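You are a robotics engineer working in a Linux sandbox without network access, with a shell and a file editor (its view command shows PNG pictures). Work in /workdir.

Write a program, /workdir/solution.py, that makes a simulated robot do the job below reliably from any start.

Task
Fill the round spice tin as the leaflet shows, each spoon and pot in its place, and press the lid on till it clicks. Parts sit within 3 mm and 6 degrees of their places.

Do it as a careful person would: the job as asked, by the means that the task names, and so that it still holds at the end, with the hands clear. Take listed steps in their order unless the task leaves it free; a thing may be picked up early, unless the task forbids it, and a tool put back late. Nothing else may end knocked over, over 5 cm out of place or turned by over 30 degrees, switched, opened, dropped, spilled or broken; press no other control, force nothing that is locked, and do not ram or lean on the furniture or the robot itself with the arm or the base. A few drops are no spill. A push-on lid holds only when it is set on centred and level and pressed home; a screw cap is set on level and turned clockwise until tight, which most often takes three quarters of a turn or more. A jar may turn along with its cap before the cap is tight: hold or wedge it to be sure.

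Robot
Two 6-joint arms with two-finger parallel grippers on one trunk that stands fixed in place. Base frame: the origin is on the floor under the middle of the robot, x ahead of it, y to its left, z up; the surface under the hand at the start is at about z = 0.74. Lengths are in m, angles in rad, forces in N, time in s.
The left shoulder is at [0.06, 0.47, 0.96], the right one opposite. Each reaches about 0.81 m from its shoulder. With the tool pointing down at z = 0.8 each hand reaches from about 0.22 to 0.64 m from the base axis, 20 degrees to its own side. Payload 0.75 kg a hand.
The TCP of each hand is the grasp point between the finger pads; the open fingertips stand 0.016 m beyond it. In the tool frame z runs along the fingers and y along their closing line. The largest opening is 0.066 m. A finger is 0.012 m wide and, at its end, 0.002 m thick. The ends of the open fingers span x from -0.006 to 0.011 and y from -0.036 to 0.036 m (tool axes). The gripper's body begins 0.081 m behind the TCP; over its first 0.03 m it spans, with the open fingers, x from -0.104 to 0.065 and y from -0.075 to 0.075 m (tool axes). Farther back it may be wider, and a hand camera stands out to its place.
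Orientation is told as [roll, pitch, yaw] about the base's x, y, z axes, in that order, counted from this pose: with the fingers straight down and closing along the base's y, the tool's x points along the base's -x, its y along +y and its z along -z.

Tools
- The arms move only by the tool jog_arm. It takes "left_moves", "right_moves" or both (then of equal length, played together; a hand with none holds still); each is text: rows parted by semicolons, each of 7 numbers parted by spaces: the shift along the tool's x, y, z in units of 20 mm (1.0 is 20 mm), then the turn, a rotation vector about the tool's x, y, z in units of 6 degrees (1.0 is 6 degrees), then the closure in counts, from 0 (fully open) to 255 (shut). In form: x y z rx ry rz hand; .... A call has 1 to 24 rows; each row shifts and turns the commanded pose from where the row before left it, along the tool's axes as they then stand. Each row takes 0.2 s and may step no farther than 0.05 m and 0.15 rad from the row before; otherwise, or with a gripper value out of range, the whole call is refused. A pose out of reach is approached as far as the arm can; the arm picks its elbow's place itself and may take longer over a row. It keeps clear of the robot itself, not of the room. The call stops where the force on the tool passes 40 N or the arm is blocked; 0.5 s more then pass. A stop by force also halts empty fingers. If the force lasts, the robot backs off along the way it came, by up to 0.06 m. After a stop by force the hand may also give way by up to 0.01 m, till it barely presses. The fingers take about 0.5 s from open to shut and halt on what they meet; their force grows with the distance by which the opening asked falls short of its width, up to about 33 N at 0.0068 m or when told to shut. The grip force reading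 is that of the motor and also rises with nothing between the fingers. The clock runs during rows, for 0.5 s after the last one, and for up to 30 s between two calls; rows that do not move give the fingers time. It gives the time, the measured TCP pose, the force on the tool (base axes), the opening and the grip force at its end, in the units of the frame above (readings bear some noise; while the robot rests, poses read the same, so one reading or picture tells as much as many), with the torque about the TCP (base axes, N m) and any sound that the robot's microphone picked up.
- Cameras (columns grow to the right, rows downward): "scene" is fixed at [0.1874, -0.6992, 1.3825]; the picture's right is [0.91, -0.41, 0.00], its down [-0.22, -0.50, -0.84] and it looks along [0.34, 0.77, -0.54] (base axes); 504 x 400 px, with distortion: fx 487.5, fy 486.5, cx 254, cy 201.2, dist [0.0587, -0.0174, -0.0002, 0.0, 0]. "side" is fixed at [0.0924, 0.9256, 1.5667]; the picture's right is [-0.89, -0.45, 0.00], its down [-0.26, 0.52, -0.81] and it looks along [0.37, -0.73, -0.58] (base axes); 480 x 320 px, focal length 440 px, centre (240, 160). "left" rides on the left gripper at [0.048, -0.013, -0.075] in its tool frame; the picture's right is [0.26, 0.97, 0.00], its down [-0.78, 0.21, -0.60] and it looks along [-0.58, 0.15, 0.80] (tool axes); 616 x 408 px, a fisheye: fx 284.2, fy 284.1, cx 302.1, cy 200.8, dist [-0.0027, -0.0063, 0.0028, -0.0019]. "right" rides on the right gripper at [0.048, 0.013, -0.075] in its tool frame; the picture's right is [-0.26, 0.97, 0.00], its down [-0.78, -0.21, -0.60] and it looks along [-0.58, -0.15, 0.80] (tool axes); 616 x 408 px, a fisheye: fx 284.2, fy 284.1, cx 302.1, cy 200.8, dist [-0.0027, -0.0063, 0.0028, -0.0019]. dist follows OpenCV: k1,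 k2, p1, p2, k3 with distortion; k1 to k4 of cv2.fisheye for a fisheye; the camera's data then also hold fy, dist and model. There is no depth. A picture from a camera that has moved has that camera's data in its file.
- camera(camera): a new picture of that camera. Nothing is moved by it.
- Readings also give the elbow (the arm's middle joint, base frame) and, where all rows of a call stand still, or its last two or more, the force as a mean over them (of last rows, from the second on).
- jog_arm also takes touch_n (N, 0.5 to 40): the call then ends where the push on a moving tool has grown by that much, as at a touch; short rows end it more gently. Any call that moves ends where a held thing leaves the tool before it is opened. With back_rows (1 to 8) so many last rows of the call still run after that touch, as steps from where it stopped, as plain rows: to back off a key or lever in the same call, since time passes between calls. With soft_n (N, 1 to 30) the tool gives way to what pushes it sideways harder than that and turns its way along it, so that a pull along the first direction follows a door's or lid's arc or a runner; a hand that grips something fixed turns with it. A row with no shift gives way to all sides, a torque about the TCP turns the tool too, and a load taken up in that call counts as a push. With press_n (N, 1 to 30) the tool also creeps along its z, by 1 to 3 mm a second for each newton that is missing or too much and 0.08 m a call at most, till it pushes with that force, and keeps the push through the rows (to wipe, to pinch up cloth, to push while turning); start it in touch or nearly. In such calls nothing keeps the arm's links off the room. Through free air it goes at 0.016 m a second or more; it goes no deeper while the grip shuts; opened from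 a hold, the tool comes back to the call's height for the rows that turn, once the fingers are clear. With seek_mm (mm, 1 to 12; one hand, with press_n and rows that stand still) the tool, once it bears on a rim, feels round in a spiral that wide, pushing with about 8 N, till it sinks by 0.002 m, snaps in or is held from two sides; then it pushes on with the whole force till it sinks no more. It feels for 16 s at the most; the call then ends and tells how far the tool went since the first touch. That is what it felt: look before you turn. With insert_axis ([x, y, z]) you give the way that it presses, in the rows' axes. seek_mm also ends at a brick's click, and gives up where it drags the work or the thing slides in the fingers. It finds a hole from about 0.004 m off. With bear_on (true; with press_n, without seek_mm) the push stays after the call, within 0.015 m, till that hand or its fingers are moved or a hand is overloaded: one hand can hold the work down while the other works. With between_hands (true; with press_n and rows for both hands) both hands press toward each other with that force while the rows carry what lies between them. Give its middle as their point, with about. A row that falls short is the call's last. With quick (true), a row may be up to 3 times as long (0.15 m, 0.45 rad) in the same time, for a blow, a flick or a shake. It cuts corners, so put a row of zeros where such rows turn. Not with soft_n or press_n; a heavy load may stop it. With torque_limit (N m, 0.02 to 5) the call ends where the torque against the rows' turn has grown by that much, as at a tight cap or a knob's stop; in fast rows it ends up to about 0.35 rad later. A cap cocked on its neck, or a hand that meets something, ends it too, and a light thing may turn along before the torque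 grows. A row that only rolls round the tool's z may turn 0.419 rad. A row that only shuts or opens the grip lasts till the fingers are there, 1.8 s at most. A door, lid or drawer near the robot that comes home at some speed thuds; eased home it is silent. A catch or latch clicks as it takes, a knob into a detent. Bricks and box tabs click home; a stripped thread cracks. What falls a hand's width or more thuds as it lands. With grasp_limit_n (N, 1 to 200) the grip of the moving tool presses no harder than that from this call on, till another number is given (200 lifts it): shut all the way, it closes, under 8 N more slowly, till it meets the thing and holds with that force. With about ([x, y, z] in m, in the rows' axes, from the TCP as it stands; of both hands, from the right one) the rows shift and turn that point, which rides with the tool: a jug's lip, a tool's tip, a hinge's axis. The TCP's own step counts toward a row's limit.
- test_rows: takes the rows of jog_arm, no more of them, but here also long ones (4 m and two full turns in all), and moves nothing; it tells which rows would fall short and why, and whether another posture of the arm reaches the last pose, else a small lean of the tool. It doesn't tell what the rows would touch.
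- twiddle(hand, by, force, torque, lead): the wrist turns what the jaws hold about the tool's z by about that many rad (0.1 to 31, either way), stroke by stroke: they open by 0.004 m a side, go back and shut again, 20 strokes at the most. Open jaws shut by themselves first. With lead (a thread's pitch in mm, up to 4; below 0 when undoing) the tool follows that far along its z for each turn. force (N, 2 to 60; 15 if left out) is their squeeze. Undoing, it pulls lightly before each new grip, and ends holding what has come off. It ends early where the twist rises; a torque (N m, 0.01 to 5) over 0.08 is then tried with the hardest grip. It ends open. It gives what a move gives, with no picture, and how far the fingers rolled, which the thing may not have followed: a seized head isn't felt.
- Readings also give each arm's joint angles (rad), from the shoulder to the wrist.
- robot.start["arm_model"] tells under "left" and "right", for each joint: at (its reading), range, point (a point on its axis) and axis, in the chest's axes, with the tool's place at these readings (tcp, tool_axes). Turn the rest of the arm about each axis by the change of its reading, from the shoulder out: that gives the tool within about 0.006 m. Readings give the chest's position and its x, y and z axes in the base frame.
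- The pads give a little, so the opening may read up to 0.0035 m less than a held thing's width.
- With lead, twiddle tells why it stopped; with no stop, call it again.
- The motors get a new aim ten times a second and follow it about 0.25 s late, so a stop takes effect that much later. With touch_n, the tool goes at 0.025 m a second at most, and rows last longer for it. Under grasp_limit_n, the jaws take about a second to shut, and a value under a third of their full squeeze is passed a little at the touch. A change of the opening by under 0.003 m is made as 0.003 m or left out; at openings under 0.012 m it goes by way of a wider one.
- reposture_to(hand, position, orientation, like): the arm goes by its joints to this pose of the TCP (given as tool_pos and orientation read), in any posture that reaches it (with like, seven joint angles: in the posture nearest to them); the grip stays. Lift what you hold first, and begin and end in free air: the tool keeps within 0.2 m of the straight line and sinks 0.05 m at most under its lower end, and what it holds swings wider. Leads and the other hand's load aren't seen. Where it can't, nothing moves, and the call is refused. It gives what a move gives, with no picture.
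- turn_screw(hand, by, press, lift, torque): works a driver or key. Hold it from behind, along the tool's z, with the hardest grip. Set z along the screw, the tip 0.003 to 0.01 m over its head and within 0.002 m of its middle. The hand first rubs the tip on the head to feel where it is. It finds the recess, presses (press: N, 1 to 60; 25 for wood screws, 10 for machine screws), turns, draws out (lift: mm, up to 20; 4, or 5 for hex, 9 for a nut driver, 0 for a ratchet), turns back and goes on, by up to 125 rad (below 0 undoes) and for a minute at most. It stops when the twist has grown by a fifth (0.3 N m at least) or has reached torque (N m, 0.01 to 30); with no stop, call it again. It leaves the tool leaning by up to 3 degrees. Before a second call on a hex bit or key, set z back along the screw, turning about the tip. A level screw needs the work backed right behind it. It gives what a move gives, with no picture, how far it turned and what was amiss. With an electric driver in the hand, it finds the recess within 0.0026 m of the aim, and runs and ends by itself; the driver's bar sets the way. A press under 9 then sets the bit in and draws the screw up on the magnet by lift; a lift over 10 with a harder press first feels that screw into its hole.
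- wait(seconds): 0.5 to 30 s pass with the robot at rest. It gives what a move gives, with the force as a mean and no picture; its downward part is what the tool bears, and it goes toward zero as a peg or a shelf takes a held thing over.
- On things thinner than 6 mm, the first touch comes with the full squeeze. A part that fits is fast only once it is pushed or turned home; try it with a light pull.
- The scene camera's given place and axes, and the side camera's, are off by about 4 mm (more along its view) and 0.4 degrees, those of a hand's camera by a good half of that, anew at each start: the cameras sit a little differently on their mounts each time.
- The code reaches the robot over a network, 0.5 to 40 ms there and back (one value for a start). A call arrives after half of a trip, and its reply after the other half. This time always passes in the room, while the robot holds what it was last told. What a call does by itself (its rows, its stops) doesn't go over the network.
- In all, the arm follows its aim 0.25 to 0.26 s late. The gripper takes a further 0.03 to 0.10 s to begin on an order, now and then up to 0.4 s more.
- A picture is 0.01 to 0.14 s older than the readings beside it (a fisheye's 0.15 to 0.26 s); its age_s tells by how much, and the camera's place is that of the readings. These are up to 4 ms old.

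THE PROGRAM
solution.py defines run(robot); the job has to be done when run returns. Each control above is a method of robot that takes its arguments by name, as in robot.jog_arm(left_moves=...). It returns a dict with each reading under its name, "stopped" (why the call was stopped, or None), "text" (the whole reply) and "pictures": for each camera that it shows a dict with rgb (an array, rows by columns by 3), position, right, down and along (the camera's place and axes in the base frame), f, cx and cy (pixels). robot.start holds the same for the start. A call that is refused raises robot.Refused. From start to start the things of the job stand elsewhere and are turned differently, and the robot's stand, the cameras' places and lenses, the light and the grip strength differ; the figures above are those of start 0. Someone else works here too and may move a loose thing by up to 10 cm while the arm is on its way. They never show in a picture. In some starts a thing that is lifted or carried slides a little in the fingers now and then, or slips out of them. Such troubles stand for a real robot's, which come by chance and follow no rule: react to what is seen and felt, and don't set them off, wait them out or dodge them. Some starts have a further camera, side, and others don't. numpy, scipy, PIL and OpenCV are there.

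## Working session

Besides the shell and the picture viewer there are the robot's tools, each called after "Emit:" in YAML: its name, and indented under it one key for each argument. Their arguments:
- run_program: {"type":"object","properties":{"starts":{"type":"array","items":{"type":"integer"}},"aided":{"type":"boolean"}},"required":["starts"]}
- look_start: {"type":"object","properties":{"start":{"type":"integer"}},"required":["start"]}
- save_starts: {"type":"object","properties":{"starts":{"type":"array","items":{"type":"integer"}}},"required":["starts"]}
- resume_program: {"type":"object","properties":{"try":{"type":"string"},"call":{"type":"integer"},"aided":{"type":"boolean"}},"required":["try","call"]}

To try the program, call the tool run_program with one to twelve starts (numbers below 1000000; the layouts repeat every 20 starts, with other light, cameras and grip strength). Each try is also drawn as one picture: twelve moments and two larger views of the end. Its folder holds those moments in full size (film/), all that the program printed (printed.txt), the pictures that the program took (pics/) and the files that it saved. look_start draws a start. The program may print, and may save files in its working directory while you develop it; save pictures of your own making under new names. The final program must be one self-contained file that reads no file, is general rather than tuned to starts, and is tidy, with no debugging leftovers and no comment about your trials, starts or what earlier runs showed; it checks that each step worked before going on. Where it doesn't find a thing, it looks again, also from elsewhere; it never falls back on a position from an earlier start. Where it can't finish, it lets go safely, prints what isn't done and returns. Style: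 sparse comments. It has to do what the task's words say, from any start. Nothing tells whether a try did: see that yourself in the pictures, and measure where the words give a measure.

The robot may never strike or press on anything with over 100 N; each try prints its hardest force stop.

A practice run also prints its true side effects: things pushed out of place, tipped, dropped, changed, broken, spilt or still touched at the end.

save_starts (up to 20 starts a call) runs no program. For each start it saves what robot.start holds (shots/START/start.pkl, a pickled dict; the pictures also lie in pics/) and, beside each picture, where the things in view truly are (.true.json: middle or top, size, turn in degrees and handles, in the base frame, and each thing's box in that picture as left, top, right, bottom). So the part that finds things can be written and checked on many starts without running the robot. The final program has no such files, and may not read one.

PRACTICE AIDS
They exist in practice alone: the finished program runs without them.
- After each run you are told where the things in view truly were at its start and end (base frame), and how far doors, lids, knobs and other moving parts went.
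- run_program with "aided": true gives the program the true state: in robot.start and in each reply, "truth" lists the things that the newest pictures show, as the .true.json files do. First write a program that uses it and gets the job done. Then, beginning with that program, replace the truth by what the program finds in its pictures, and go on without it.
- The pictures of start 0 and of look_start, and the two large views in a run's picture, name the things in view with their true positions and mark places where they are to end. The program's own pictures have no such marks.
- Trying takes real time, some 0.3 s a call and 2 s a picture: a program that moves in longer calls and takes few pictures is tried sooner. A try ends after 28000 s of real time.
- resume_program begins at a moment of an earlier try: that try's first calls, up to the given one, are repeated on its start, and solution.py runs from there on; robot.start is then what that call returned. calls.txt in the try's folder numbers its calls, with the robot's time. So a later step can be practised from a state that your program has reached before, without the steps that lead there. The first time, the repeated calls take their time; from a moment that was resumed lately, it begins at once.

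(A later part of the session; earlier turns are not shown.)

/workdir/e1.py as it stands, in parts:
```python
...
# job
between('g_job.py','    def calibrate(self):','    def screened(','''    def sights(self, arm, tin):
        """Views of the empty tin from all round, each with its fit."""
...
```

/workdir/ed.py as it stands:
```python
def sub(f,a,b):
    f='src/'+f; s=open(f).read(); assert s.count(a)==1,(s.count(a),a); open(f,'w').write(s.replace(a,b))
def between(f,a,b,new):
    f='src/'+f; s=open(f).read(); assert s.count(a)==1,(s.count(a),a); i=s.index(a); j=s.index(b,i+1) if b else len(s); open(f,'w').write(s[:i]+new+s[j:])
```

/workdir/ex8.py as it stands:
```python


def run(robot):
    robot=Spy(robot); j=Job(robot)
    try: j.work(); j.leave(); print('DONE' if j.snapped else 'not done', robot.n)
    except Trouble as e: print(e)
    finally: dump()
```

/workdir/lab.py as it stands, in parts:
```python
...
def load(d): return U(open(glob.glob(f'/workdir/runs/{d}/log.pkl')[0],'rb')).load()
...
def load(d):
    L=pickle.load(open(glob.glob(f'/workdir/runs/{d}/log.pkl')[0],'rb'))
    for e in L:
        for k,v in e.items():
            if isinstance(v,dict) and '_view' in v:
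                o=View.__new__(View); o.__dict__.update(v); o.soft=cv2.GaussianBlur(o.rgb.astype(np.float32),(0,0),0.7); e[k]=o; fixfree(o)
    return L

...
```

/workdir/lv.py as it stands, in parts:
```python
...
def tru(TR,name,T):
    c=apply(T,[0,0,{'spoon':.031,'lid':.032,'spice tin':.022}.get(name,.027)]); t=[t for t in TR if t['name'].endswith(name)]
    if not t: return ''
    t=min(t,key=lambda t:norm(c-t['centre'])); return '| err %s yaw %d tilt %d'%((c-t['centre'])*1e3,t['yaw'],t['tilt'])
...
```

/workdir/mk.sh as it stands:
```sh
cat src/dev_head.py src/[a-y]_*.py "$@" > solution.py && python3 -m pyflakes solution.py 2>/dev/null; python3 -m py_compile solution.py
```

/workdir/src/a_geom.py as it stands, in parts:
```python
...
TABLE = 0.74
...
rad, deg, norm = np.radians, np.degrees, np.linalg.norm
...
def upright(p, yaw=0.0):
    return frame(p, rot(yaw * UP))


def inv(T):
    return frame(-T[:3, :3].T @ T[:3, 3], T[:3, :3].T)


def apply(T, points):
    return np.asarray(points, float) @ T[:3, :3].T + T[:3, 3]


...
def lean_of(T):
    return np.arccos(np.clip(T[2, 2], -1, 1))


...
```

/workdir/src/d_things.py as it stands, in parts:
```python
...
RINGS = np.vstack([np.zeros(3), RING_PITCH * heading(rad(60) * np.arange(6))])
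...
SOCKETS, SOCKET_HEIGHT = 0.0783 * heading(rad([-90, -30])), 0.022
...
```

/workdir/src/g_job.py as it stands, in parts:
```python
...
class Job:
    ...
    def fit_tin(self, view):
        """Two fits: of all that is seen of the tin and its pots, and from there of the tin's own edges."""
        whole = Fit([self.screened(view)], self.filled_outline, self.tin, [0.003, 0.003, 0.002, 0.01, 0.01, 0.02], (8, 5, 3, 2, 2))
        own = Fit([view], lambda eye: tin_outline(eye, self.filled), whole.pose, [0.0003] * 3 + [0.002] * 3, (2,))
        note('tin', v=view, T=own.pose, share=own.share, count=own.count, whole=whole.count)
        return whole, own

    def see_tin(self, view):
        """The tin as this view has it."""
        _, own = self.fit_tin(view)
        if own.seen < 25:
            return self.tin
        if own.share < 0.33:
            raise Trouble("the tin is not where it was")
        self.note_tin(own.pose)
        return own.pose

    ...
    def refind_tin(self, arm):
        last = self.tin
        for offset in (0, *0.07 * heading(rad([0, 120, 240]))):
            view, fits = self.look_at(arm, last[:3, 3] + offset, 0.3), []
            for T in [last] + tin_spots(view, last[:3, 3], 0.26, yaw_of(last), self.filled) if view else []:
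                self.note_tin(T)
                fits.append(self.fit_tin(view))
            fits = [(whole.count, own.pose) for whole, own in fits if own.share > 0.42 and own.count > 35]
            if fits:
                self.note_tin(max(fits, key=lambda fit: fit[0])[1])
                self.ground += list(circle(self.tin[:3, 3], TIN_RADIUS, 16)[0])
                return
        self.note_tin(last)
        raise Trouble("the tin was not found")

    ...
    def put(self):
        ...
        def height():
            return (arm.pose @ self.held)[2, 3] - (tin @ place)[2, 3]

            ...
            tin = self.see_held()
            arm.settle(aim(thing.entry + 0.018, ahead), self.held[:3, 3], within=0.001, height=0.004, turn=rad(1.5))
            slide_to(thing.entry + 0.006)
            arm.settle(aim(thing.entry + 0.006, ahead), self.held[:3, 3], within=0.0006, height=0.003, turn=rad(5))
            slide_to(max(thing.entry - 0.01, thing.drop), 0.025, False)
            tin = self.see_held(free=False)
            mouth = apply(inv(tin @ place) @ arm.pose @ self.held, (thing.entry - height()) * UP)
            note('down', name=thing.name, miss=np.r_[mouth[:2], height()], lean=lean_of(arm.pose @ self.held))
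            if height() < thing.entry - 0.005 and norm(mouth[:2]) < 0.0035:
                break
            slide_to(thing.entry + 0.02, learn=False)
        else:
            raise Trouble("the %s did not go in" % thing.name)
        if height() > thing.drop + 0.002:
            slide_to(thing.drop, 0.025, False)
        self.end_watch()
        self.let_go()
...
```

Emit:
run_program:
  starts: [20,21,23,24,26,29,30,31,32,33]
  aided: true

```text
start 20: the program ran to its end; ended at 987 s after 608 calls; force stops 0; side effects: none; picture: runs/024_start20/film.png
truly, at the start (base frame, m): spice tin middle [0.422, -0.116, 0.762], turned -85.0 degrees; salt pot middle [0.403, 0.117, 0.767], turned 82.0 degrees; chilli pot middle [0.502, 0.047, 0.767], turned 90.0 degrees; turmeric pot middle [0.304, 0.123, 0.767], turned 108.0 degrees; cardamom pot middle [0.294, 0.043, 0.767], turned 87.0 degrees; cumin pot middle [0.556, 0.143, 0.767], turned 91.0 degrees; pepper pot middle [0.403, 0.04, 0.767], turned 110.0 degrees; coriander pot middle [0.486, 0.147, 0.767], turned 85.0 degrees; spice spoon middle [0.65, 0.121, 0.779], turned -86.0 degrees; spice spoon middle [0.655, 0.051, 0.779], turned -86.0 degrees; spice tin lid middle [0.668, -0.134, 0.772], turned 91.0 degrees; mister pump middle [0.409, 0.215, 0.817], turned -90.0 degrees; mister cap middle [0.33, 0.225, 0.765], turned 90.0 degrees; mister collar middle [0.41, 0.28, 0.76], turned 90.0 degrees; spray button middle [0.33, 0.288, 0.756], turned -90.0 degrees; mister board middle [0.375, 0.3, 0.786], turned -90.0 degrees
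truly, at the end (base frame, m): spice tin middle [0.426, -0.116, 0.762], turned -86.0 degrees; salt pot middle [0.425, -0.116, 0.771], turned -41.0 degrees; chilli pot middle [0.431, -0.18, 0.771], turned -65.0 degrees; turmeric pot middle [0.484, -0.145, 0.771], turned -44.0 degrees; cardamom pot middle [0.479, -0.081, 0.771], turned -27.0 degrees; cumin pot middle [0.421, -0.053, 0.771], turned -25.0 degrees; pepper pot middle [0.368, -0.089, 0.771], turned 135.0 degrees; coriander pot middle [0.372, -0.153, 0.771], turned 89.0 degrees; spice spoon middle [0.392, -0.187, 0.775], turned -86.0 degrees; spice spoon middle [0.349, -0.122, 0.775], turned -84.0 degrees; spice tin lid middle [0.426, -0.116, 0.807], turned 36.0 degrees; mister bottle middle [0.39, 0.362, 0.81], turned -90.0 degrees; cone lid middle [0.317, -0.33, 0.75], turned 90.0 degrees; kulfi cone middle [0.426, -0.319, 0.764], turned -90.0 degrees; mister cap middle [0.33, 0.225, 0.765], turned 90.0 degrees; kulfi cone middle [0.426, -0.391, 0.764], turned -90.0 degrees
sp- sp+ sp+ sa+ ca+ tu+ ch+ co- co+ pe+ cu+ the tin is not where it was 583
the tin was not found 595
the tin was not found 607
not done 608

start 21: the program ran to its end; ended at 1013 s after 626 calls; force stops 0; side effects: none; picture: runs/024_start21/film.png
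truly, at the start (base frame, m): spice tin middle [0.382, -0.123, 0.762], turned -84.0 degrees; salt pot middle [0.406, 0.135, 0.767], turned 104.0 degrees; chilli pot middle [0.508, 0.047, 0.767], turned 98.0 degrees; turmeric pot middle [0.325, 0.135, 0.767], turned 92.0 degrees; cardamom pot middle [0.295, 0.039, 0.767], turned 85.0 degrees; cumin pot middle [0.561, 0.144, 0.767], turned 100.0 degrees; pepper pot middle [0.425, 0.031, 0.767], turned 83.0 degrees; coriander pot middle [0.487, 0.131, 0.767], turned 92.0 degrees; spice spoon middle [0.683, 0.135, 0.779], turned -87.0 degrees; spice spoon middle [0.686, 0.065, 0.779], turned -87.0 degrees; spice tin lid middle [0.621, -0.108, 0.772], turned 87.0 degrees; mister pump middle [0.409, 0.215, 0.817], turned -90.0 degrees; mister cap middle [0.33, 0.225, 0.765], turned 90.0 degrees; kulfi cone middle [0.426, -0.319, 0.764], turned -90.0 degrees; cone lid middle [0.317, -0.33, 0.75], turned 90.0 degrees; spray button middle [0.33, 0.288, 0.756], turned -90.0 degrees
truly, at the end (base frame, m): spice tin middle [0.381, -0.122, 0.762], turned -84.0 degrees; salt pot middle [0.381, -0.122, 0.771], turned -12.0 degrees; chilli pot middle [0.388, -0.186, 0.771], turned -55.0 degrees; turmeric pot middle [0.44, -0.149, 0.771], turned -50.0 degrees; cardamom pot middle [0.433, -0.084, 0.771], turned -21.0 degrees; cumin pot middle [0.375, -0.058, 0.771], turned -23.0 degrees; pepper pot middle [0.321, -0.096, 0.771], turned 130.0 degrees; coriander pot middle [0.328, -0.159, 0.771], turned -12.0 degrees; spice spoon middle [0.349, -0.193, 0.775], turned -83.0 degrees; spice spoon middle [0.304, -0.13, 0.775], turned -83.0 degrees; spice tin lid middle [0.38, -0.122, 0.807], turned 33.0 degrees; mister pump middle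 [0.409, 0.215, 0.817], turned -90.0 degrees; mister bottle middle [0.39, 0.362, 0.81], turned -90.0 degrees; kulfi cone middle [0.426, -0.319, 0.764], turned -90.0 degrees; cone lid middle [0.317, -0.33, 0.75], turned 90.0 degrees; spray button middle [0.33, 0.288, 0.756], turned -90.0 degrees
sp+ sp+ sa+ ca+ tu+ ch+ the coriander pot is not where it was 400
co+ pe+ cu+ the tin is not where it was 601
the tin was not found 613
the tin was not found 625
not done 626

start 23: the program ran to its end; ended at 1112 s after 691 calls; force stops 0; side effects: none; picture: runs/024_start23/film.png
truly, at the start (base frame, m): spice tin middle [0.411, -0.119, 0.762], turned -78.0 degrees; salt pot middle [0.396, 0.145, 0.767], turned 105.0 degrees; chilli pot middle [0.534, 0.048, 0.767], turned 80.0 degrees; turmeric pot middle [0.301, 0.126, 0.767], turned 86.0 degrees; cardamom pot middle [0.328, 0.047, 0.767], turned 91.0 degrees; cumin pot middle [0.558, 0.143, 0.767], turned 80.0 degrees; pepper pot middle [0.447, 0.046, 0.767], turned 100.0 degrees; coriander pot middle [0.479, 0.141, 0.767], turned 80.0 degrees; spice spoon middle [0.661, 0.125, 0.779], turned -86.0 degrees; spice spoon middle [0.666, 0.055, 0.779], turned -86.0 degrees; spice tin lid middle [0.649, -0.115, 0.772], turned 90.0 degrees; mister pump middle [0.409, 0.215, 0.817], turned -90.0 degrees; kulfi cone middle [0.426, -0.319, 0.764], turned -90.0 degrees; mister cap middle [0.33, 0.225, 0.765], turned 90.0 degrees; cone lid middle [0.317, -0.33, 0.75], turned 90.0 degrees; cone rest middle [0.425, -0.355, 0.746], turned -90.0 degrees
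truly, at the end (base frame, m): spice tin middle [0.409, -0.12, 0.762], turned -80.0 degrees; salt pot middle [0.408, -0.119, 0.771], turned -22.0 degrees; chilli pot middle [0.42, -0.184, 0.771], turned -2.0 degrees; turmeric pot middle [0.469, -0.142, 0.771], turned -72.0 degrees; cardamom pot middle [0.457, -0.078, 0.771], turned -15.0 degrees; cumin pot middle [0.397, -0.056, 0.771], turned -39.0 degrees; pepper pot middle [0.348, -0.098, 0.771], turned 101.0 degrees; coriander pot middle [0.36, -0.162, 0.771], turned 175.0 degrees; spice spoon middle [0.383, -0.194, 0.775], turned -78.0 degrees; spice spoon middle [0.333, -0.133, 0.775], turned -81.0 degrees; spice tin lid middle [0.409, -0.12, 0.807], turned 39.0 degrees; mister pump middle [0.409, 0.215, 0.817], turned -90.0 degrees; mister bottle middle [0.39, 0.362, 0.81], turned -90.0 degrees; kulfi cone middle [0.426, -0.319, 0.764], turned -90.0 degrees; cone lid middle [0.317, -0.33, 0.75], turned 90.0 degrees; spray button middle [0.33, 0.288, 0.756], turned -90.0 degrees
sp- sp+ sp+ sa+ ca+ tu+ ch- ch+ co- co+ pe+ cu+ the tin is not where it was 597
the tin is not where it was 678
the tin was not found 690
not done 691

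start 24: the program ran to its end; ended at 1104 s after 696 calls; force stops 0; side effects: none; picture: runs/024_start24/film.png
truly, at the start (base frame, m): spice tin middle [0.411, -0.118, 0.762], turned -99.0 degrees; salt pot middle [0.403, 0.124, 0.767], turned 120.0 degrees; chilli pot middle [0.486, 0.054, 0.767], turned 86.0 degrees; turmeric pot middle [0.299, 0.141, 0.767], turned 84.0 degrees; cardamom pot middle [0.297, 0.055, 0.767], turned 96.0 degrees; cumin pot middle [0.559, 0.153, 0.767], turned 94.0 degrees; pepper pot middle [0.378, 0.043, 0.767], turned 91.0 degrees; coriander pot middle [0.485, 0.125, 0.767], turned 90.0 degrees; spice spoon middle [0.663, 0.129, 0.779], turned -94.0 degrees; spice spoon middle [0.658, 0.06, 0.779], turned -94.0 degrees; spice tin lid middle [0.655, -0.113, 0.772], turned 89.0 degrees; mister pump middle [0.409, 0.215, 0.817], turned -90.0 degrees; mister cap middle [0.33, 0.225, 0.765], turned 90.0 degrees; kulfi cone middle [0.426, -0.319, 0.764], turned -90.0 degrees; spray button middle [0.33, 0.288, 0.756], turned -90.0 degrees; cone lid middle [0.317, -0.33, 0.75], turned 90.0 degrees
truly, at the end (base frame, m): spice tin middle [0.414, -0.118, 0.762], turned -99.0 degrees; salt pot middle [0.413, -0.118, 0.771], turned 10.0 degrees; chilli pot middle [0.403, -0.181, 0.771], turned -123.0 degrees; turmeric pot middle [0.464, -0.158, 0.771], turned -76.0 degrees; cardamom pot middle [0.474, -0.094, 0.771], turned -31.0 degrees; cumin pot middle [0.425, -0.054, 0.771], turned -45.0 degrees; pepper pot middle [0.364, -0.077, 0.771], turned 91.0 degrees; coriander pot middle [0.354, -0.141, 0.771], turned -108.0 degrees; spice spoon middle [0.365, -0.178, 0.775], turned -98.0 degrees; spice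 spoon middle [0.338, -0.105, 0.775], turned -101.0 degrees; spice tin lid middle [0.414, -0.118, 0.806], turned 41.0 degrees; mister pump middle [0.409, 0.215, 0.817], turned -90.0 degrees; mister bottle middle [0.39, 0.362, 0.81], turned -90.0 degrees; spray button middle [0.33, 0.288, 0.756], turned -90.0 degrees; kulfi cone middle [0.426, -0.319, 0.764], turned -90.0 degrees; cone lid middle [0.317, -0.33, 0.75], turned 90.0 degrees
sp- sp+ sp+ sa+ ca+ tu+ ch- ch+ co- co+ pe+ cu+ li- li+ DONE 696

start 26: the program ran to its end; ended at 1273 s after 797 calls; force stops 0; side effects: none; picture: runs/024_start26/film.png
truly, at the start (base frame, m): spice tin middle [0.404, -0.112, 0.762], turned -98.0 degrees; salt pot middle [0.41, 0.127, 0.767], turned 97.0 degrees; chilli pot middle [0.486, 0.053, 0.767], turned 102.0 degrees; turmeric pot middle [0.331, 0.135, 0.767], turned 99.0 degrees; cardamom pot middle [0.318, 0.048, 0.767], turned 107.0 degrees; cumin pot middle [0.56, 0.116, 0.767], turned 84.0 degrees; pepper pot middle [0.404, 0.045, 0.767], turned 94.0 degrees; coriander pot middle [0.484, 0.142, 0.767], turned 88.0 degrees; spice spoon middle [0.677, 0.136, 0.779], turned -106.0 degrees; spice spoon middle [0.658, 0.069, 0.779], turned -106.0 degrees; spice tin lid middle [0.641, -0.12, 0.772], turned 88.0 degrees; mister pump middle [0.409, 0.215, 0.817], turned -90.0 degrees; mister cap middle [0.33, 0.225, 0.765], turned 90.0 degrees; mister collar middle [0.41, 0.28, 0.76], turned 90.0 degrees; spray button middle [0.33, 0.288, 0.756], turned -90.0 degrees; mister bottle middle [0.39, 0.362, 0.81], turned -90.0 degrees
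truly, at the end (base frame, m): spice tin middle [0.412, -0.119, 0.762], turned -97.0 degrees; salt pot middle [0.412, -0.118, 0.771], turned -19.0 degrees; chilli pot middle [0.405, -0.183, 0.771], turned -155.0 degrees; turmeric pot middle [0.464, -0.158, 0.771], turned -57.0 degrees; cardamom pot middle [0.471, -0.094, 0.771], turned -14.0 degrees; cumin pot middle [0.419, -0.055, 0.771], turned -32.0 degrees; pepper pot middle [0.361, -0.08, 0.771], turned 67.0 degrees; coriander pot middle [0.353, -0.145, 0.771], turned -109.0 degrees; spice spoon middle [0.365, -0.181, 0.775], turned -97.0 degrees; spice spoon middle [0.336, -0.109, 0.775], turned -95.0 degrees; spice tin lid middle [0.413, -0.119, 0.807], turned 52.0 degrees; mister pump middle [0.409, 0.215, 0.817], turned -90.0 degrees; mister bottle middle [0.39, 0.362, 0.81], turned -90.0 degrees; spray button middle [0.33, 0.288, 0.756], turned -90.0 degrees; cone lid middle [0.317, -0.33, 0.75], turned 90.0 degrees; kulfi cone middle [0.426, -0.319, 0.764], turned -90.0 degrees
sp- sp- sp+ sp+ sa+ ca+ tu+ ch- ch+ co- co+ pe+ cu+ the tin is not where it was 644
the tin is not where it was 720
the tin is not where it was 796
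not done 797

start 29: the program ran to its end; ended at 977 s after 617 calls; force stops 0; side effects: none; picture: runs/024_start29/film.png
truly, at the start (base frame, m): spice tin middle [0.418, -0.108, 0.762], turned -86.0 degrees; salt pot middle [0.406, 0.134, 0.767], turned 90.0 degrees; chilli pot middle [0.478, 0.048, 0.767], turned 90.0 degrees; turmeric pot middle [0.336, 0.124, 0.767], turned 86.0 degrees; cardamom pot middle [0.332, 0.049, 0.767], turned 92.0 degrees; cumin pot middle [0.56, 0.103, 0.767], turned 61.0 degrees; pepper pot middle [0.405, 0.046, 0.767], turned 82.0 degrees; coriander pot middle [0.477, 0.136, 0.767], turned 99.0 degrees; spice spoon middle [0.677, 0.126, 0.779], turned -75.0 degrees; spice spoon middle [0.695, 0.058, 0.779], turned -75.0 degrees; spice tin lid middle [0.648, -0.113, 0.772], turned 91.0 degrees; mister pump middle [0.409, 0.215, 0.817], turned -90.0 degrees; mister cap middle [0.33, 0.225, 0.765], turned 90.0 degrees; spray button middle [0.33, 0.288, 0.756], turned -90.0 degrees; kulfi cone middle [0.426, -0.319, 0.764], turned -90.0 degrees; mister collar middle [0.41, 0.28, 0.76], turned 90.0 degrees
truly, at the end (base frame, m): spice tin middle [0.42, -0.109, 0.762], turned -86.0 degrees; salt pot middle [0.419, -0.109, 0.771], turned -16.0 degrees; chilli pot middle [0.425, -0.174, 0.771], turned 3.0 degrees; turmeric pot middle [0.479, -0.137, 0.771], turned -59.0 degrees; cardamom pot middle [0.473, -0.072, 0.771], turned -13.0 degrees; cumin pot middle [0.415, -0.045, 0.771], turned -34.0 degrees; pepper pot middle [0.362, -0.082, 0.771], turned 130.0 degrees; coriander pot middle [0.367, -0.146, 0.771], turned 123.0 degrees; spice spoon middle [0.387, -0.18, 0.775], turned -87.0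 degrees; spice spoon middle [0.343, -0.115, 0.775], turned -84.0 degrees; spice tin lid middle [0.42, -0.109, 0.806], turned 46.0 degrees; mister pump middle [0.409, 0.215, 0.817], turned -90.0 degrees; mister bottle middle [0.39, 0.362, 0.81], turned -90.0 degrees; spray button middle [0.33, 0.288, 0.756], turned -90.0 degrees; kulfi cone middle [0.426, -0.319, 0.764], turned -90.0 degrees; cone lid middle [0.317, -0.33, 0.75], turned 90.0 degrees
sp- sp+ sp+ sa+ ca+ tu+ ch+ co- co+ pe+ cu+ li+ DONE 617

start 30: the program ran to its end; ended at 1031 s after 638 calls; force stops 0; side effects: none; picture: runs/024_start30/film.png
truly, at the start (base frame, m): spice tin middle [0.402, -0.118, 0.762], turned -82.0 degrees; salt pot middle [0.411, 0.128, 0.767], turned 94.0 degrees; chilli pot middle [0.488, 0.045, 0.767], turned 78.0 degrees; turmeric pot middle [0.298, 0.111, 0.767], turned 95.0 degrees; cardamom pot middle [0.337, 0.036, 0.767], turned 91.0 degrees; cumin pot middle [0.558, 0.127, 0.767], turned 95.0 degrees; pepper pot middle [0.409, 0.051, 0.767], turned 97.0 degrees; coriander pot middle [0.48, 0.151, 0.767], turned 88.0 degrees; spice spoon middle [0.661, 0.126, 0.779], turned -92.0 degrees; spice spoon middle [0.659, 0.056, 0.779], turned -92.0 degrees; spice tin lid middle [0.637, -0.131, 0.772], turned 89.0 degrees; mister pump middle [0.409, 0.215, 0.817], turned -90.0 degrees; kulfi cone middle [0.426, -0.319, 0.764], turned -90.0 degrees; mister cap middle [0.33, 0.225, 0.765], turned 90.0 degrees; cone lid middle [0.317, -0.33, 0.75], turned 90.0 degrees; cone rest middle [0.425, -0.355, 0.746], turned -90.0 degrees
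truly, at the end (base frame, m): spice tin middle [0.408, -0.119, 0.762], turned -81.0 degrees; salt pot middle [0.408, -0.119, 0.771], turned -38.0 degrees; chilli pot middle [0.417, -0.183, 0.771], turned -60.0 degrees; turmeric pot middle [0.467, -0.143, 0.771], turned -56.0 degrees; cardamom pot middle [0.458, -0.079, 0.771], turned 70.0 degrees; cumin pot middle [0.398, -0.056, 0.771], turned -16.0 degrees; pepper pot middle [0.348, -0.096, 0.771], turned 115.0 degrees; coriander pot middle [0.357, -0.16, 0.771], turned 87.0 degrees; spice spoon middle [0.38, -0.192, 0.775], turned -82.0 degrees; spice spoon middle [0.331, -0.131, 0.775], turned -82.0 degrees; spice tin lid middle [0.408, -0.119, 0.806], turned 49.0 degrees; mister pump middle [0.409, 0.215, 0.817], turned -90.0 degrees; mister bottle middle [0.39, 0.362, 0.81], turned -90.0 degrees; spray button middle [0.33, 0.288, 0.756], turned -90.0 degrees; kulfi cone middle [0.426, -0.319, 0.764], turned -90.0 degrees; cone lid middle [0.317, -0.33, 0.75], turned 90.0 degrees
sp- sp+ sp+ sa+ ca+ tu+ ch+ co- co+ pe+ the tin is not where it was 536
cu+ li+ DONE 638

start 31: the program ran to its end; ended at 1153 s after 714 calls; force stops 0; side effects: none; picture: runs/024_start31/film.png
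truly, at the start (base frame, m): spice tin middle [0.388, -0.11, 0.762], turned -97.0 degrees; salt pot middle [0.394, 0.148, 0.767], turned 84.0 degrees; chilli pot middle [0.483, 0.05, 0.767], turned 88.0 degrees; turmeric pot middle [0.313, 0.122, 0.767], turned 99.0 degrees; cardamom pot middle [0.325, 0.043, 0.767], turned 90.0 degrees; cumin pot middle [0.555, 0.137, 0.767], turned 84.0 degrees; pepper pot middle [0.41, 0.065, 0.767], turned 78.0 degrees; coriander pot middle [0.485, 0.141, 0.767], turned 91.0 degrees; spice spoon middle [0.64, 0.142, 0.779], turned -88.0 degrees; spice spoon middle [0.642, 0.072, 0.779], turned -88.0 degrees; spice tin lid middle [0.642, -0.104, 0.772], turned 95.0 degrees; mister pump middle [0.409, 0.215, 0.817], turned -90.0 degrees; mister cap middle [0.33, 0.225, 0.765], turned 90.0 degrees; mister collar middle [0.41, 0.28, 0.76], turned 90.0 degrees; mister bottle middle [0.39, 0.362, 0.81], turned -90.0 degrees; spray button middle [0.33, 0.288, 0.756], turned -90.0 degrees
truly, at the end (base frame, m): spice tin middle [0.387, -0.114, 0.762], turned -97.0 degrees; salt pot middle [0.386, -0.114, 0.771], turned -42.0 degrees; chilli pot middle [0.379, -0.179, 0.771], turned -112.0 degrees; turmeric pot middle [0.439, -0.152, 0.771], turned -66.0 degrees; cardamom pot middle [0.446, -0.089, 0.771], turned -24.0 degrees; cumin pot middle [0.394, -0.05, 0.771], turned -42.0 degrees; pepper pot middle [0.335, -0.076, 0.771], turned 54.0 degrees; coriander pot middle [0.327, -0.14, 0.771], turned -31.0 degrees; spice spoon middle [0.341, -0.177, 0.775], turned -97.0 degrees; spice spoon middle [0.31, -0.105, 0.775], turned -96.0 degrees; spice tin lid middle [0.387, -0.114, 0.807], turned 37.0 degrees; mister pump middle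 [0.409, 0.215, 0.817], turned -90.0 degrees; mister bottle middle [0.39, 0.362, 0.81], turned -90.0 degrees; kulfi cone middle [0.426, -0.319, 0.764], turned -90.0 degrees; cone lid middle [0.317, -0.33, 0.75], turned 90.0 degrees; mister cap middle [0.33, 0.225, 0.765], turned 90.0 degrees
sp+ sp- sp+ sa+ ca+ tu+ ch- ch+ the coriander pot is not where it was 423
co+ pe+ cu+ the tin is not where it was 606
li+ the tin is not where it was 689
the tin was not found 701
the tin was not found 713
not done 714

start 32: the program ran to its end; ended at 1054 s after 652 calls; force stops 0; side effects: none; picture: runs/024_start32/film.png
truly, at the start (base frame, m): spice tin middle [0.388, -0.125, 0.762], turned -82.0 degrees; salt pot middle [0.409, 0.123, 0.767], turned 96.0 degrees; chilli pot middle [0.482, 0.03, 0.767], turned 89.0 degrees; turmeric pot middle [0.337, 0.118, 0.767], turned 94.0 degrees; cardamom pot middle [0.324, 0.032, 0.767], turned 82.0 degrees; cumin pot middle [0.563, 0.146, 0.767], turned 85.0 degrees; pepper pot middle [0.399, 0.035, 0.767], turned 90.0 degrees; coriander pot middle [0.486, 0.143, 0.767], turned 88.0 degrees; spice spoon middle [0.658, 0.123, 0.779], turned -82.0 degrees; spice spoon middle [0.668, 0.053, 0.779], turned -82.0 degrees; spice tin lid middle [0.645, -0.109, 0.772], turned 83.0 degrees; kulfi cone middle [0.426, -0.319, 0.764], turned -90.0 degrees; cone lid middle [0.317, -0.33, 0.75], turned 90.0 degrees; duster middle [0.533, 0.616, 0.76], its own corners [[0.491, 0.579, 0.744], [0.447, 0.636, 0.756], [0.622, 0.639, 0.744], [0.596, 0.58, 0.745]], 24% lying open; blue tape gun middle [0.469, 0.883, 0.769], turned 0.0 degrees; cone rest middle [0.425, -0.355, 0.746], turned -90.0 degrees
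truly, at the end (base frame, m): spice tin middle [0.392, -0.127, 0.762], turned -83.0 degrees; salt pot middle [0.392, -0.127, 0.771], turned -16.0 degrees; chilli pot middle [0.401, -0.19, 0.771], turned -54.0 degrees; turmeric pot middle [0.451, -0.151, 0.771], turned -47.0 degrees; cardamom pot middle [0.443, -0.087, 0.771], turned -30.0 degrees; cumin pot middle [0.383, -0.063, 0.771], turned -30.0 degrees; pepper pot middle [0.332, -0.101, 0.771], turned 138.0 degrees; coriander pot middle [0.341, -0.166, 0.771], turned 81.0 degrees; spice spoon middle [0.362, -0.199, 0.775], turned -82.0 degrees; spice spoon middle [0.314, -0.137, 0.775], turned -84.0 degrees; spice tin lid middle [0.392, -0.127, 0.806], turned 20.0 degrees; mister pump middle [0.409, 0.215, 0.817], turned -90.0 degrees; mister bottle middle [0.39, 0.362, 0.81], turned -90.0 degrees; spray button middle [0.33, 0.288, 0.756], turned -90.0 degrees; kulfi cone middle [0.426, -0.319, 0.764], turned -90.0 degrees; cone lid middle [0.317, -0.33, 0.75], turned 90.0 degrees
sp- sp+ sp+ sa+ ca+ tu+ ch+ co- co+ pe+ cu+ sp+ li+ DONE 652

start 33: the program ran to its end; ended at 926 s after 573 calls; force stops 0; side effects: none; picture: runs/024_start33/film.png
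truly, at the start (base frame, m): spice tin middle [0.398, -0.106, 0.762], turned -87.0 degrees; salt pot middle [0.398, 0.112, 0.767], turned 100.0 degrees; chilli pot middle [0.482, 0.049, 0.767], turned 81.0 degrees; turmeric pot middle [0.321, 0.133, 0.767], turned 85.0 degrees; cardamom pot middle [0.315, 0.056, 0.767], turned 82.0 degrees; cumin pot middle [0.558, 0.101, 0.767], turned 80.0 degrees; pepper pot middle [0.405, 0.043, 0.767], turned 90.0 degrees; coriander pot middle [0.477, 0.153, 0.767], turned 88.0 degrees; spice spoon middle [0.635, 0.12, 0.779], turned -77.0 degrees; spice spoon middle [0.651, 0.052, 0.779], turned -77.0 degrees; spice tin lid middle [0.639, -0.115, 0.772], turned 97.0 degrees; mister pump middle [0.409, 0.215, 0.817], turned -90.0 degrees; mister cap middle [0.33, 0.225, 0.765], turned 90.0 degrees; spray button middle [0.33, 0.288, 0.756], turned -90.0 degrees; mister collar middle [0.41, 0.28, 0.76], turned 90.0 degrees; kulfi cone middle [0.426, -0.319, 0.764], turned -90.0 degrees
truly, at the end (base frame, m): spice tin middle [0.4, -0.105, 0.762], turned -86.0 degrees; salt pot middle [0.401, -0.105, 0.771], turned -45.0 degrees; chilli pot middle [0.405, -0.17, 0.771], turned 3.0 degrees; turmeric pot middle [0.459, -0.133, 0.771], turned -51.0 degrees; cardamom pot middle [0.453, -0.069, 0.771], turned -38.0 degrees; cumin pot middle [0.396, -0.041, 0.771], turned -18.0 degrees; pepper pot middle [0.342, -0.076, 0.771], turned 74.0 degrees; coriander pot middle [0.347, -0.14, 0.771], turned 70.0 degrees; spice spoon middle [0.367, -0.174, 0.775], turned -89.0 degrees; spice spoon middle [0.323, -0.109, 0.775], turned -85.0 degrees; spice tin lid middle [0.4, -0.105, 0.807], turned 51.0 degrees; mister pump middle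 [0.409, 0.215, 0.817], turned -90.0 degrees; mister bottle middle [0.39, 0.362, 0.81], turned -90.0 degrees; kulfi cone middle [0.426, -0.319, 0.764], turned -90.0 degrees; cone lid middle [0.317, -0.33, 0.75], turned 90.0 degrees; spray button middle [0.33, 0.288, 0.756], turned -90.0 degrees
sp+ sp+ sa+ ca+ tu+ ch+ co- co+ pe+ cu+ the tin is not where it was 548
the tin was not found 560
the tin was not found 572
not done 573
```

```bash
cd /workdir && cat > an61.py <<'E'
from lab import *
from lv import tru
np.set_printoptions(precision=1)
for d in sys.argv[1:]:
    L=load(d); i0=[i for i,e in enumerate(L) if e['tag']=='plan' and e['name']=='lid'][0]; TR=[]; n=0; k=0
    print(d)
    for i,e in enumerate(L):
        if e['tag']=='call': n=e['n']; TR=e['r'].get('truth') or TR
        if i>i0 and k<14:
            if e['tag']=='tin': print('  ',i,n,'tin %.2f/%d w%d'%(e['share'],e['count'],e['whole']),tru(TR,'spice tin',e['T'])[:24]); k+=1
            if e['tag']=='fit': print('  ',i,n,'lid %.2f/%d lean %.1f'%(e['share'],e['count'],deg(lean_of(e['T']))),tru(TR,'lid',e['T']))
            if e['tag']=='down': print('  down',e['miss']*1e3)
            if e['tag']=='sits': print('  sits',e['miss'][:3]*1e3,deg(e['miss'][3:5]))
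E
python3 an61.py 024_start20 024_start24 024_start31
```

```text
024_start20
   826 548 lid 0.62/103 lean 0.5 | err [ 6.8  3.9 -0.5] yaw 91 tilt 0
   832 553 lid 0.33/50 lean 0.9 | err [ 6.   4.  -0.2] yaw 91 tilt 0
   840 558 tin 0.85/28 w193 | err [7.4 3.4 0.8] yaw 
   841 558 lid 0.35/48 lean 4.4 | err [ 6.4  3.9 -0.2] yaw 35 tilt 4
   846 562 tin 0.58/11 w189 | err [8.  2.4 0.2] yaw 
   847 562 lid 0.44/61 lean 0.4 | err [ 8.1  2.3 -1.5] yaw 35 tilt 1
   856 570 tin 0.67/10 w177 | err [7.6 3.5 0.9] yaw 
   857 570 lid 0.50/50 lean 1.6 | err [ 6.4  3.4 -0.8] yaw 36 tilt 1
  down [-0.3  0.   4.1]
   872 583 tin 0.44/27 w351 | err [ 7.3  1.4 -0. ] y
   873 583 tin 0.08/5 w326 | err [7.2 2.1 0.2] yaw 
   878 586 tin 0.31/30 w421 | err [7.1 1.5 0.1] yaw 
   879 586 tin 0.31/30 w421 | err [7.1 1.5 0.1] yaw 
   880 586 tin 0.13/11 w229 | err [ 11.6 -62.4   0.5
   881 586 tin 0.08/6 w189 | err [-46.  -34.9   1. 
   882 586 tin 0.05/5 w203 | err [ 66.1 -26.2   0.1
   886 589 tin 0.41/29 w335 | err [7.1 1.7 0.3] yaw 
   887 589 tin 0.41/29 w335 | err [7.1 1.7 0.3] yaw 
   888 589 tin 0.12/11 w182 | err [ 66.  -25.7  -0.6
   889 589 tin 0.04/4 w185 | err [60.  37.5  1.5] y
024_start24
   893 607 lid 0.69/112 lean 0.3 | err [-0.7  4.2 -0.8] yaw 89 tilt 0
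   900 613 lid 0.59/75 lean 0.5 | err [-2.3  4.  -0.1] yaw 89 tilt 0
   912 622 tin 0.61/23 w251 | err [-0.6  1.5  0.4] y
   913 622 lid 0.41/56 lean 6.7 | err [-0.9  2.2 -3. ] yaw 39 tilt 6
   918 626 tin 0.41/7 w220 | err [-0.9  1.5  0. ] y
   919 626 lid 0.54/70 lean 0.7 | err [-1.3  2.5 -1.3] yaw 40 tilt 0
   927 633 tin 0.73/11 w267 | err [-0.8  1.9  0.6] y
   928 633 lid 0.62/61 lean 1.4 | err [-0.4  1.7 -1. ] yaw 40 tilt 2
  down [0.1 1.5 6.7]
   943 646 tin 0.64/36 w412 | err [-0.7  1.9 -0.2] y
   944 646 tin 0.65/36 w401 | err [-0.7  2.4 -0.3] y
   945 646 tin 0.65/39 w424 | err [-0.6  1.9 -0.3] y
   946 646 lid 0.75/344 lean 3.2 | err [-0.5  2.3 -1.7] yaw 40 tilt 3
  sits [3.  1.1 4. ] [0.6 3.3]
   952 649 lid 0.84/111 lean 3.2 | err [-0.3  2.3 -1.4] yaw 40 tilt 3
   957 653 lid 0.65/76 lean 3.0 | err [-0.2  2.6 -1.7] yaw 40 tilt 3
   967 660 tin 0.70/23 w256 | err [-0.9  2.1  0.5] y
   968 660 lid 0.59/71 lean 0.1 | err [-0.6  2.1 -1.8] yaw 41 tilt 1
   973 664 tin 0.67/22 w245 | err [-1.1  1.8  0.7] y
   974 664 lid 0.60/73 lean 0.5 | err [-0.6  1.6 -1.5] yaw 41 tilt 1
   980 669 tin 0.72/21 w234 | err [-0.9  1.6  0.6] y
   981 669 lid 0.71/80 lean 0.9 | err [-1.   2.3 -1.2] yaw 41 tilt 2
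  down [-0.2  1.5  2.5]
   995 681 tin 0.44/24 w396 | err [-0.7  1.8 -0.5] y
   996 681 tin 0.36/20 w408 | err [-0.4  2.4 -0.5] y
   997 681 tin 0.37/22 w403 | err [-0.3  1.7 -0.3] y
   998 681 lid 0.68/311 lean 0.3 | err [-0.6  2.  -1. ] yaw 41 tilt 0
  sits [ 0. -0. -0.] [ 0.6 -0.1]
   1003 684 tin 0.53/27 w383 | err [-0.7  1.7 -0.2] y
   1004 684 lid 0.70/105 lean 0.6 | err [-0.9  1.8 -1. ] yaw 41 tilt 0
  sits [-0.1 -0.1 -0.3] [ 0.7 -0.2]
024_start31
   866 571 lid 0.62/104 lean 0.5 | err [ 2.4  2.  -0.5] yaw 95 tilt 0
   871 575 lid 0.58/76 lean 0.4 | err [1.7 2.1 0.5] yaw 95 tilt 0
   880 581 tin 0.76/25 w219 | err [1.6 2.  0.5] yaw 
   881 581 lid 0.39/52 lean 7.6 | err [ 1.4  1.5 -0.9] yaw 29 tilt 8
   886 585 tin 0.53/8 w196 | err [2.1 1.3 0.2] yaw 
   887 585 lid 0.47/63 lean 0.9 | err [ 2.3  0.9 -0.4] yaw 29 tilt 1
   897 594 tin 0.17/2 w168 | err [1.9 1.8 0.7] yaw 
   898 594 lid 0.54/49 lean 1.5 | err [ 1.8  1.6 -1.1] yaw 29 tilt 1
  down [-0.7 -1.1  1.8]
   912 606 tin 0.50/27 w357 | err [ 2.1  2.1 -0.4] y
   913 606 tin 0.44/24 w342 | err [ 2.1  1.9 -0.8] y
   914 606 tin 0.23/13 w358 | err [ 2.3  1.6 -0.5] y
   919 609 tin 0.33/30 w426 | err [ 1.5  1.6 -0.2] y
   920 609 tin 0.33/30 w426 | err [ 1.5  1.6 -0.2] y
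   921 609 tin 0.24/19 w221 | err [ -4.9 -62.3   0.4
   922 609 tin 0.11/10 w195 | err [ 54.4 -37.2  -0.6
   923 609 tin 0.06/4 w164 | err [-58.3 -24.7   0.8
   927 612 tin 0.48/31 w329 | err [ 1.2  1.5 -0.2] y
   928 612 tin 0.54/36 w325 | err [ 1.1  1.5 -0.3] y
   929 612 tin 0.05/4 w172 | err [ 53.5 -37.8   0.8
```

```bash
cd /workdir && cat > e2.py <<'E'
from ed import *
sub('g_job.py','''        _, own = self.fit_tin(view)
        if own.seen < 25:
            return self.tin
        if own.share < 0.33:
''','''        whole, own = self.fit_tin(view)
        if whole.seen < 30:
            return self.tin
        if whole.share < 0.3 and (own.share < 0.4 or own.count < 10):
''')
sub('g_job.py','if own.share > 0.42 and own.count > 35]','if max(whole.share, own.share) > 0.42 and whole.count > 100]')
sub('g_job.py','whole=whole.count)','whole=whole.count, ws=whole.share)')
sub('g_job.py','if height() < thing.entry - 0.005 and','if height() < thing.entry - 0.006 and')
E
python3 e2.py; sh mk.sh ex8.py; cat > judge.py <<'E'
from lab import *
np.set_printoptions(precision=1)
for d in sorted(glob.glob('runs/%s*'%sys.argv[1])):
    d=d[5:]; L=load(d); TR=[e['r']['truth'] for e in L if e['tag']=='call' and e['r'].get('truth')]
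    TR=[T for T in TR if sum(t['name']=='spice spoon' for t in T)==2 and any(t['name']=='spice tin' for t in T)][-1]
    tin=[t for t in TR if t['name']=='spice tin'][0]; T=upright([*tin['centre'][:2],TABLE],rad(tin['yaw'])); out=''
    for t in TR:
        if t['name']=='spice spoon':
            p=apply(inv(T),t['centre']); out+=' sp %.1fmm y%d t%d'%(1e3*norm(SOCKETS[:,:2]-p[:2],axis=1).min(),t['yaw']-tin['yaw'],t['tilt'])
    P=[(1e3*norm(RINGS[:,:2]-apply(inv(T),t['centre'])[:2],axis=1).min(),t['tilt']) for t in TR if t['name'].endswith(' pot')]
    print(d,out,'pots',np.max(P,0),[e['text'] for e in L if e['tag']=='msg' and e['text'][:4] in('stem','tin ')])
E
python3 judge.py 024; python3 - <<'E'
from lab import *
L=load('024_start30'); n=0
for i,e in enumerate(L):
    if e['tag']=='call': n=e['n']
    if e['tag']=='tin' and 520<n<545: print(i,n,round(e['share'],2),e['count'],e['whole'])
E
```

```text
024_start20  sp 0.7mm y0 t0 sp 1.2mm y2 t0 pots [1.5 0. ] ['tin again [-0.3 -0.6  1.3]', 'stem [ 4.  -4.2]', 'stem [ 2.4 -0.8]']
024_start21  sp 0.6mm y1 t0 sp 0.9mm y1 t0 pots [1.2 0. ] ['tin again [-0.4  0.   0.2]', 'stem [0.3 2.1]', 'stem [ 0.6 -1.4]']
024_start23  sp 0.9mm y2 t0 sp 1.3mm y-1 t0 pots [1.6 0. ] ['tin again [0.1 0.1 0.1]', 'stem [-4.4  2.9]', 'stem [-3.9  3.4]']
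024_start24  sp 0.9mm y1 t0 sp 1.5mm y-2 t0 pots [1.2 0. ] ['tin again [ 0.1 -0.1 -0. ]', 'stem [-0.5 -0. ]', 'stem [-5.9  5.4]']
024_start26  sp 0.5mm y0 t0 sp 1.8mm y2 t0 pots [1. 0.] ['tin again [-0.2  0.1 -0.4]']
024_start29  sp 1.5mm y-1 t0 sp 1.2mm y2 t0 pots [1.3 0. ] ['tin again [-0.2 -0.2  0.1]', 'stem [0.9 1.4]', 'stem [ 4.1 -2.3]']
024_start30  sp 0.1mm y-1 t0 sp 0.4mm y-1 t0 pots [1.6 0. ] ['tin again [-0.3 -0.2  0.2]', 'stem [-3.   5.1]', 'stem [-0.8  1.6]']
024_start31  sp 1.2mm y0 t0 sp 0.9mm y1 t0 pots [1. 0.] ['tin again [ 0.  -0.1 -0.2]', 'stem [ 2.1 -0.1]', 'stem [-4.2  4.9]']
024_start32  sp 0.6mm y1 t0 sp 0.5mm y-1 t0 pots [1.6 0. ] ['tin again [0.  0.7 0.2]', 'stem [ 0.9 -2.5]', 'stem [-1.6  1.6]']
024_start33  sp 1.9mm y-3 t0 sp 1.8mm y1 t0 pots [1.3 0. ] ['tin again [ 0.5 -0.  -0.2]', 'stem [-1.1  5.1]', 'stem [ 3.1 -3.3]']
753 532 0.78 36 134
759 536 0.3 14 59
765 540 0.54 13 38
766 540 0.62 16 38
767 540 0.24 9 62
768 540 0.01 1 39
769 540 0.05 1 16
773 543 0.96 22 109
774 543 0.91 21 103
775 543 0.11 1 103
776 543 0.23 10 68
777 543 0.12 3 64
```

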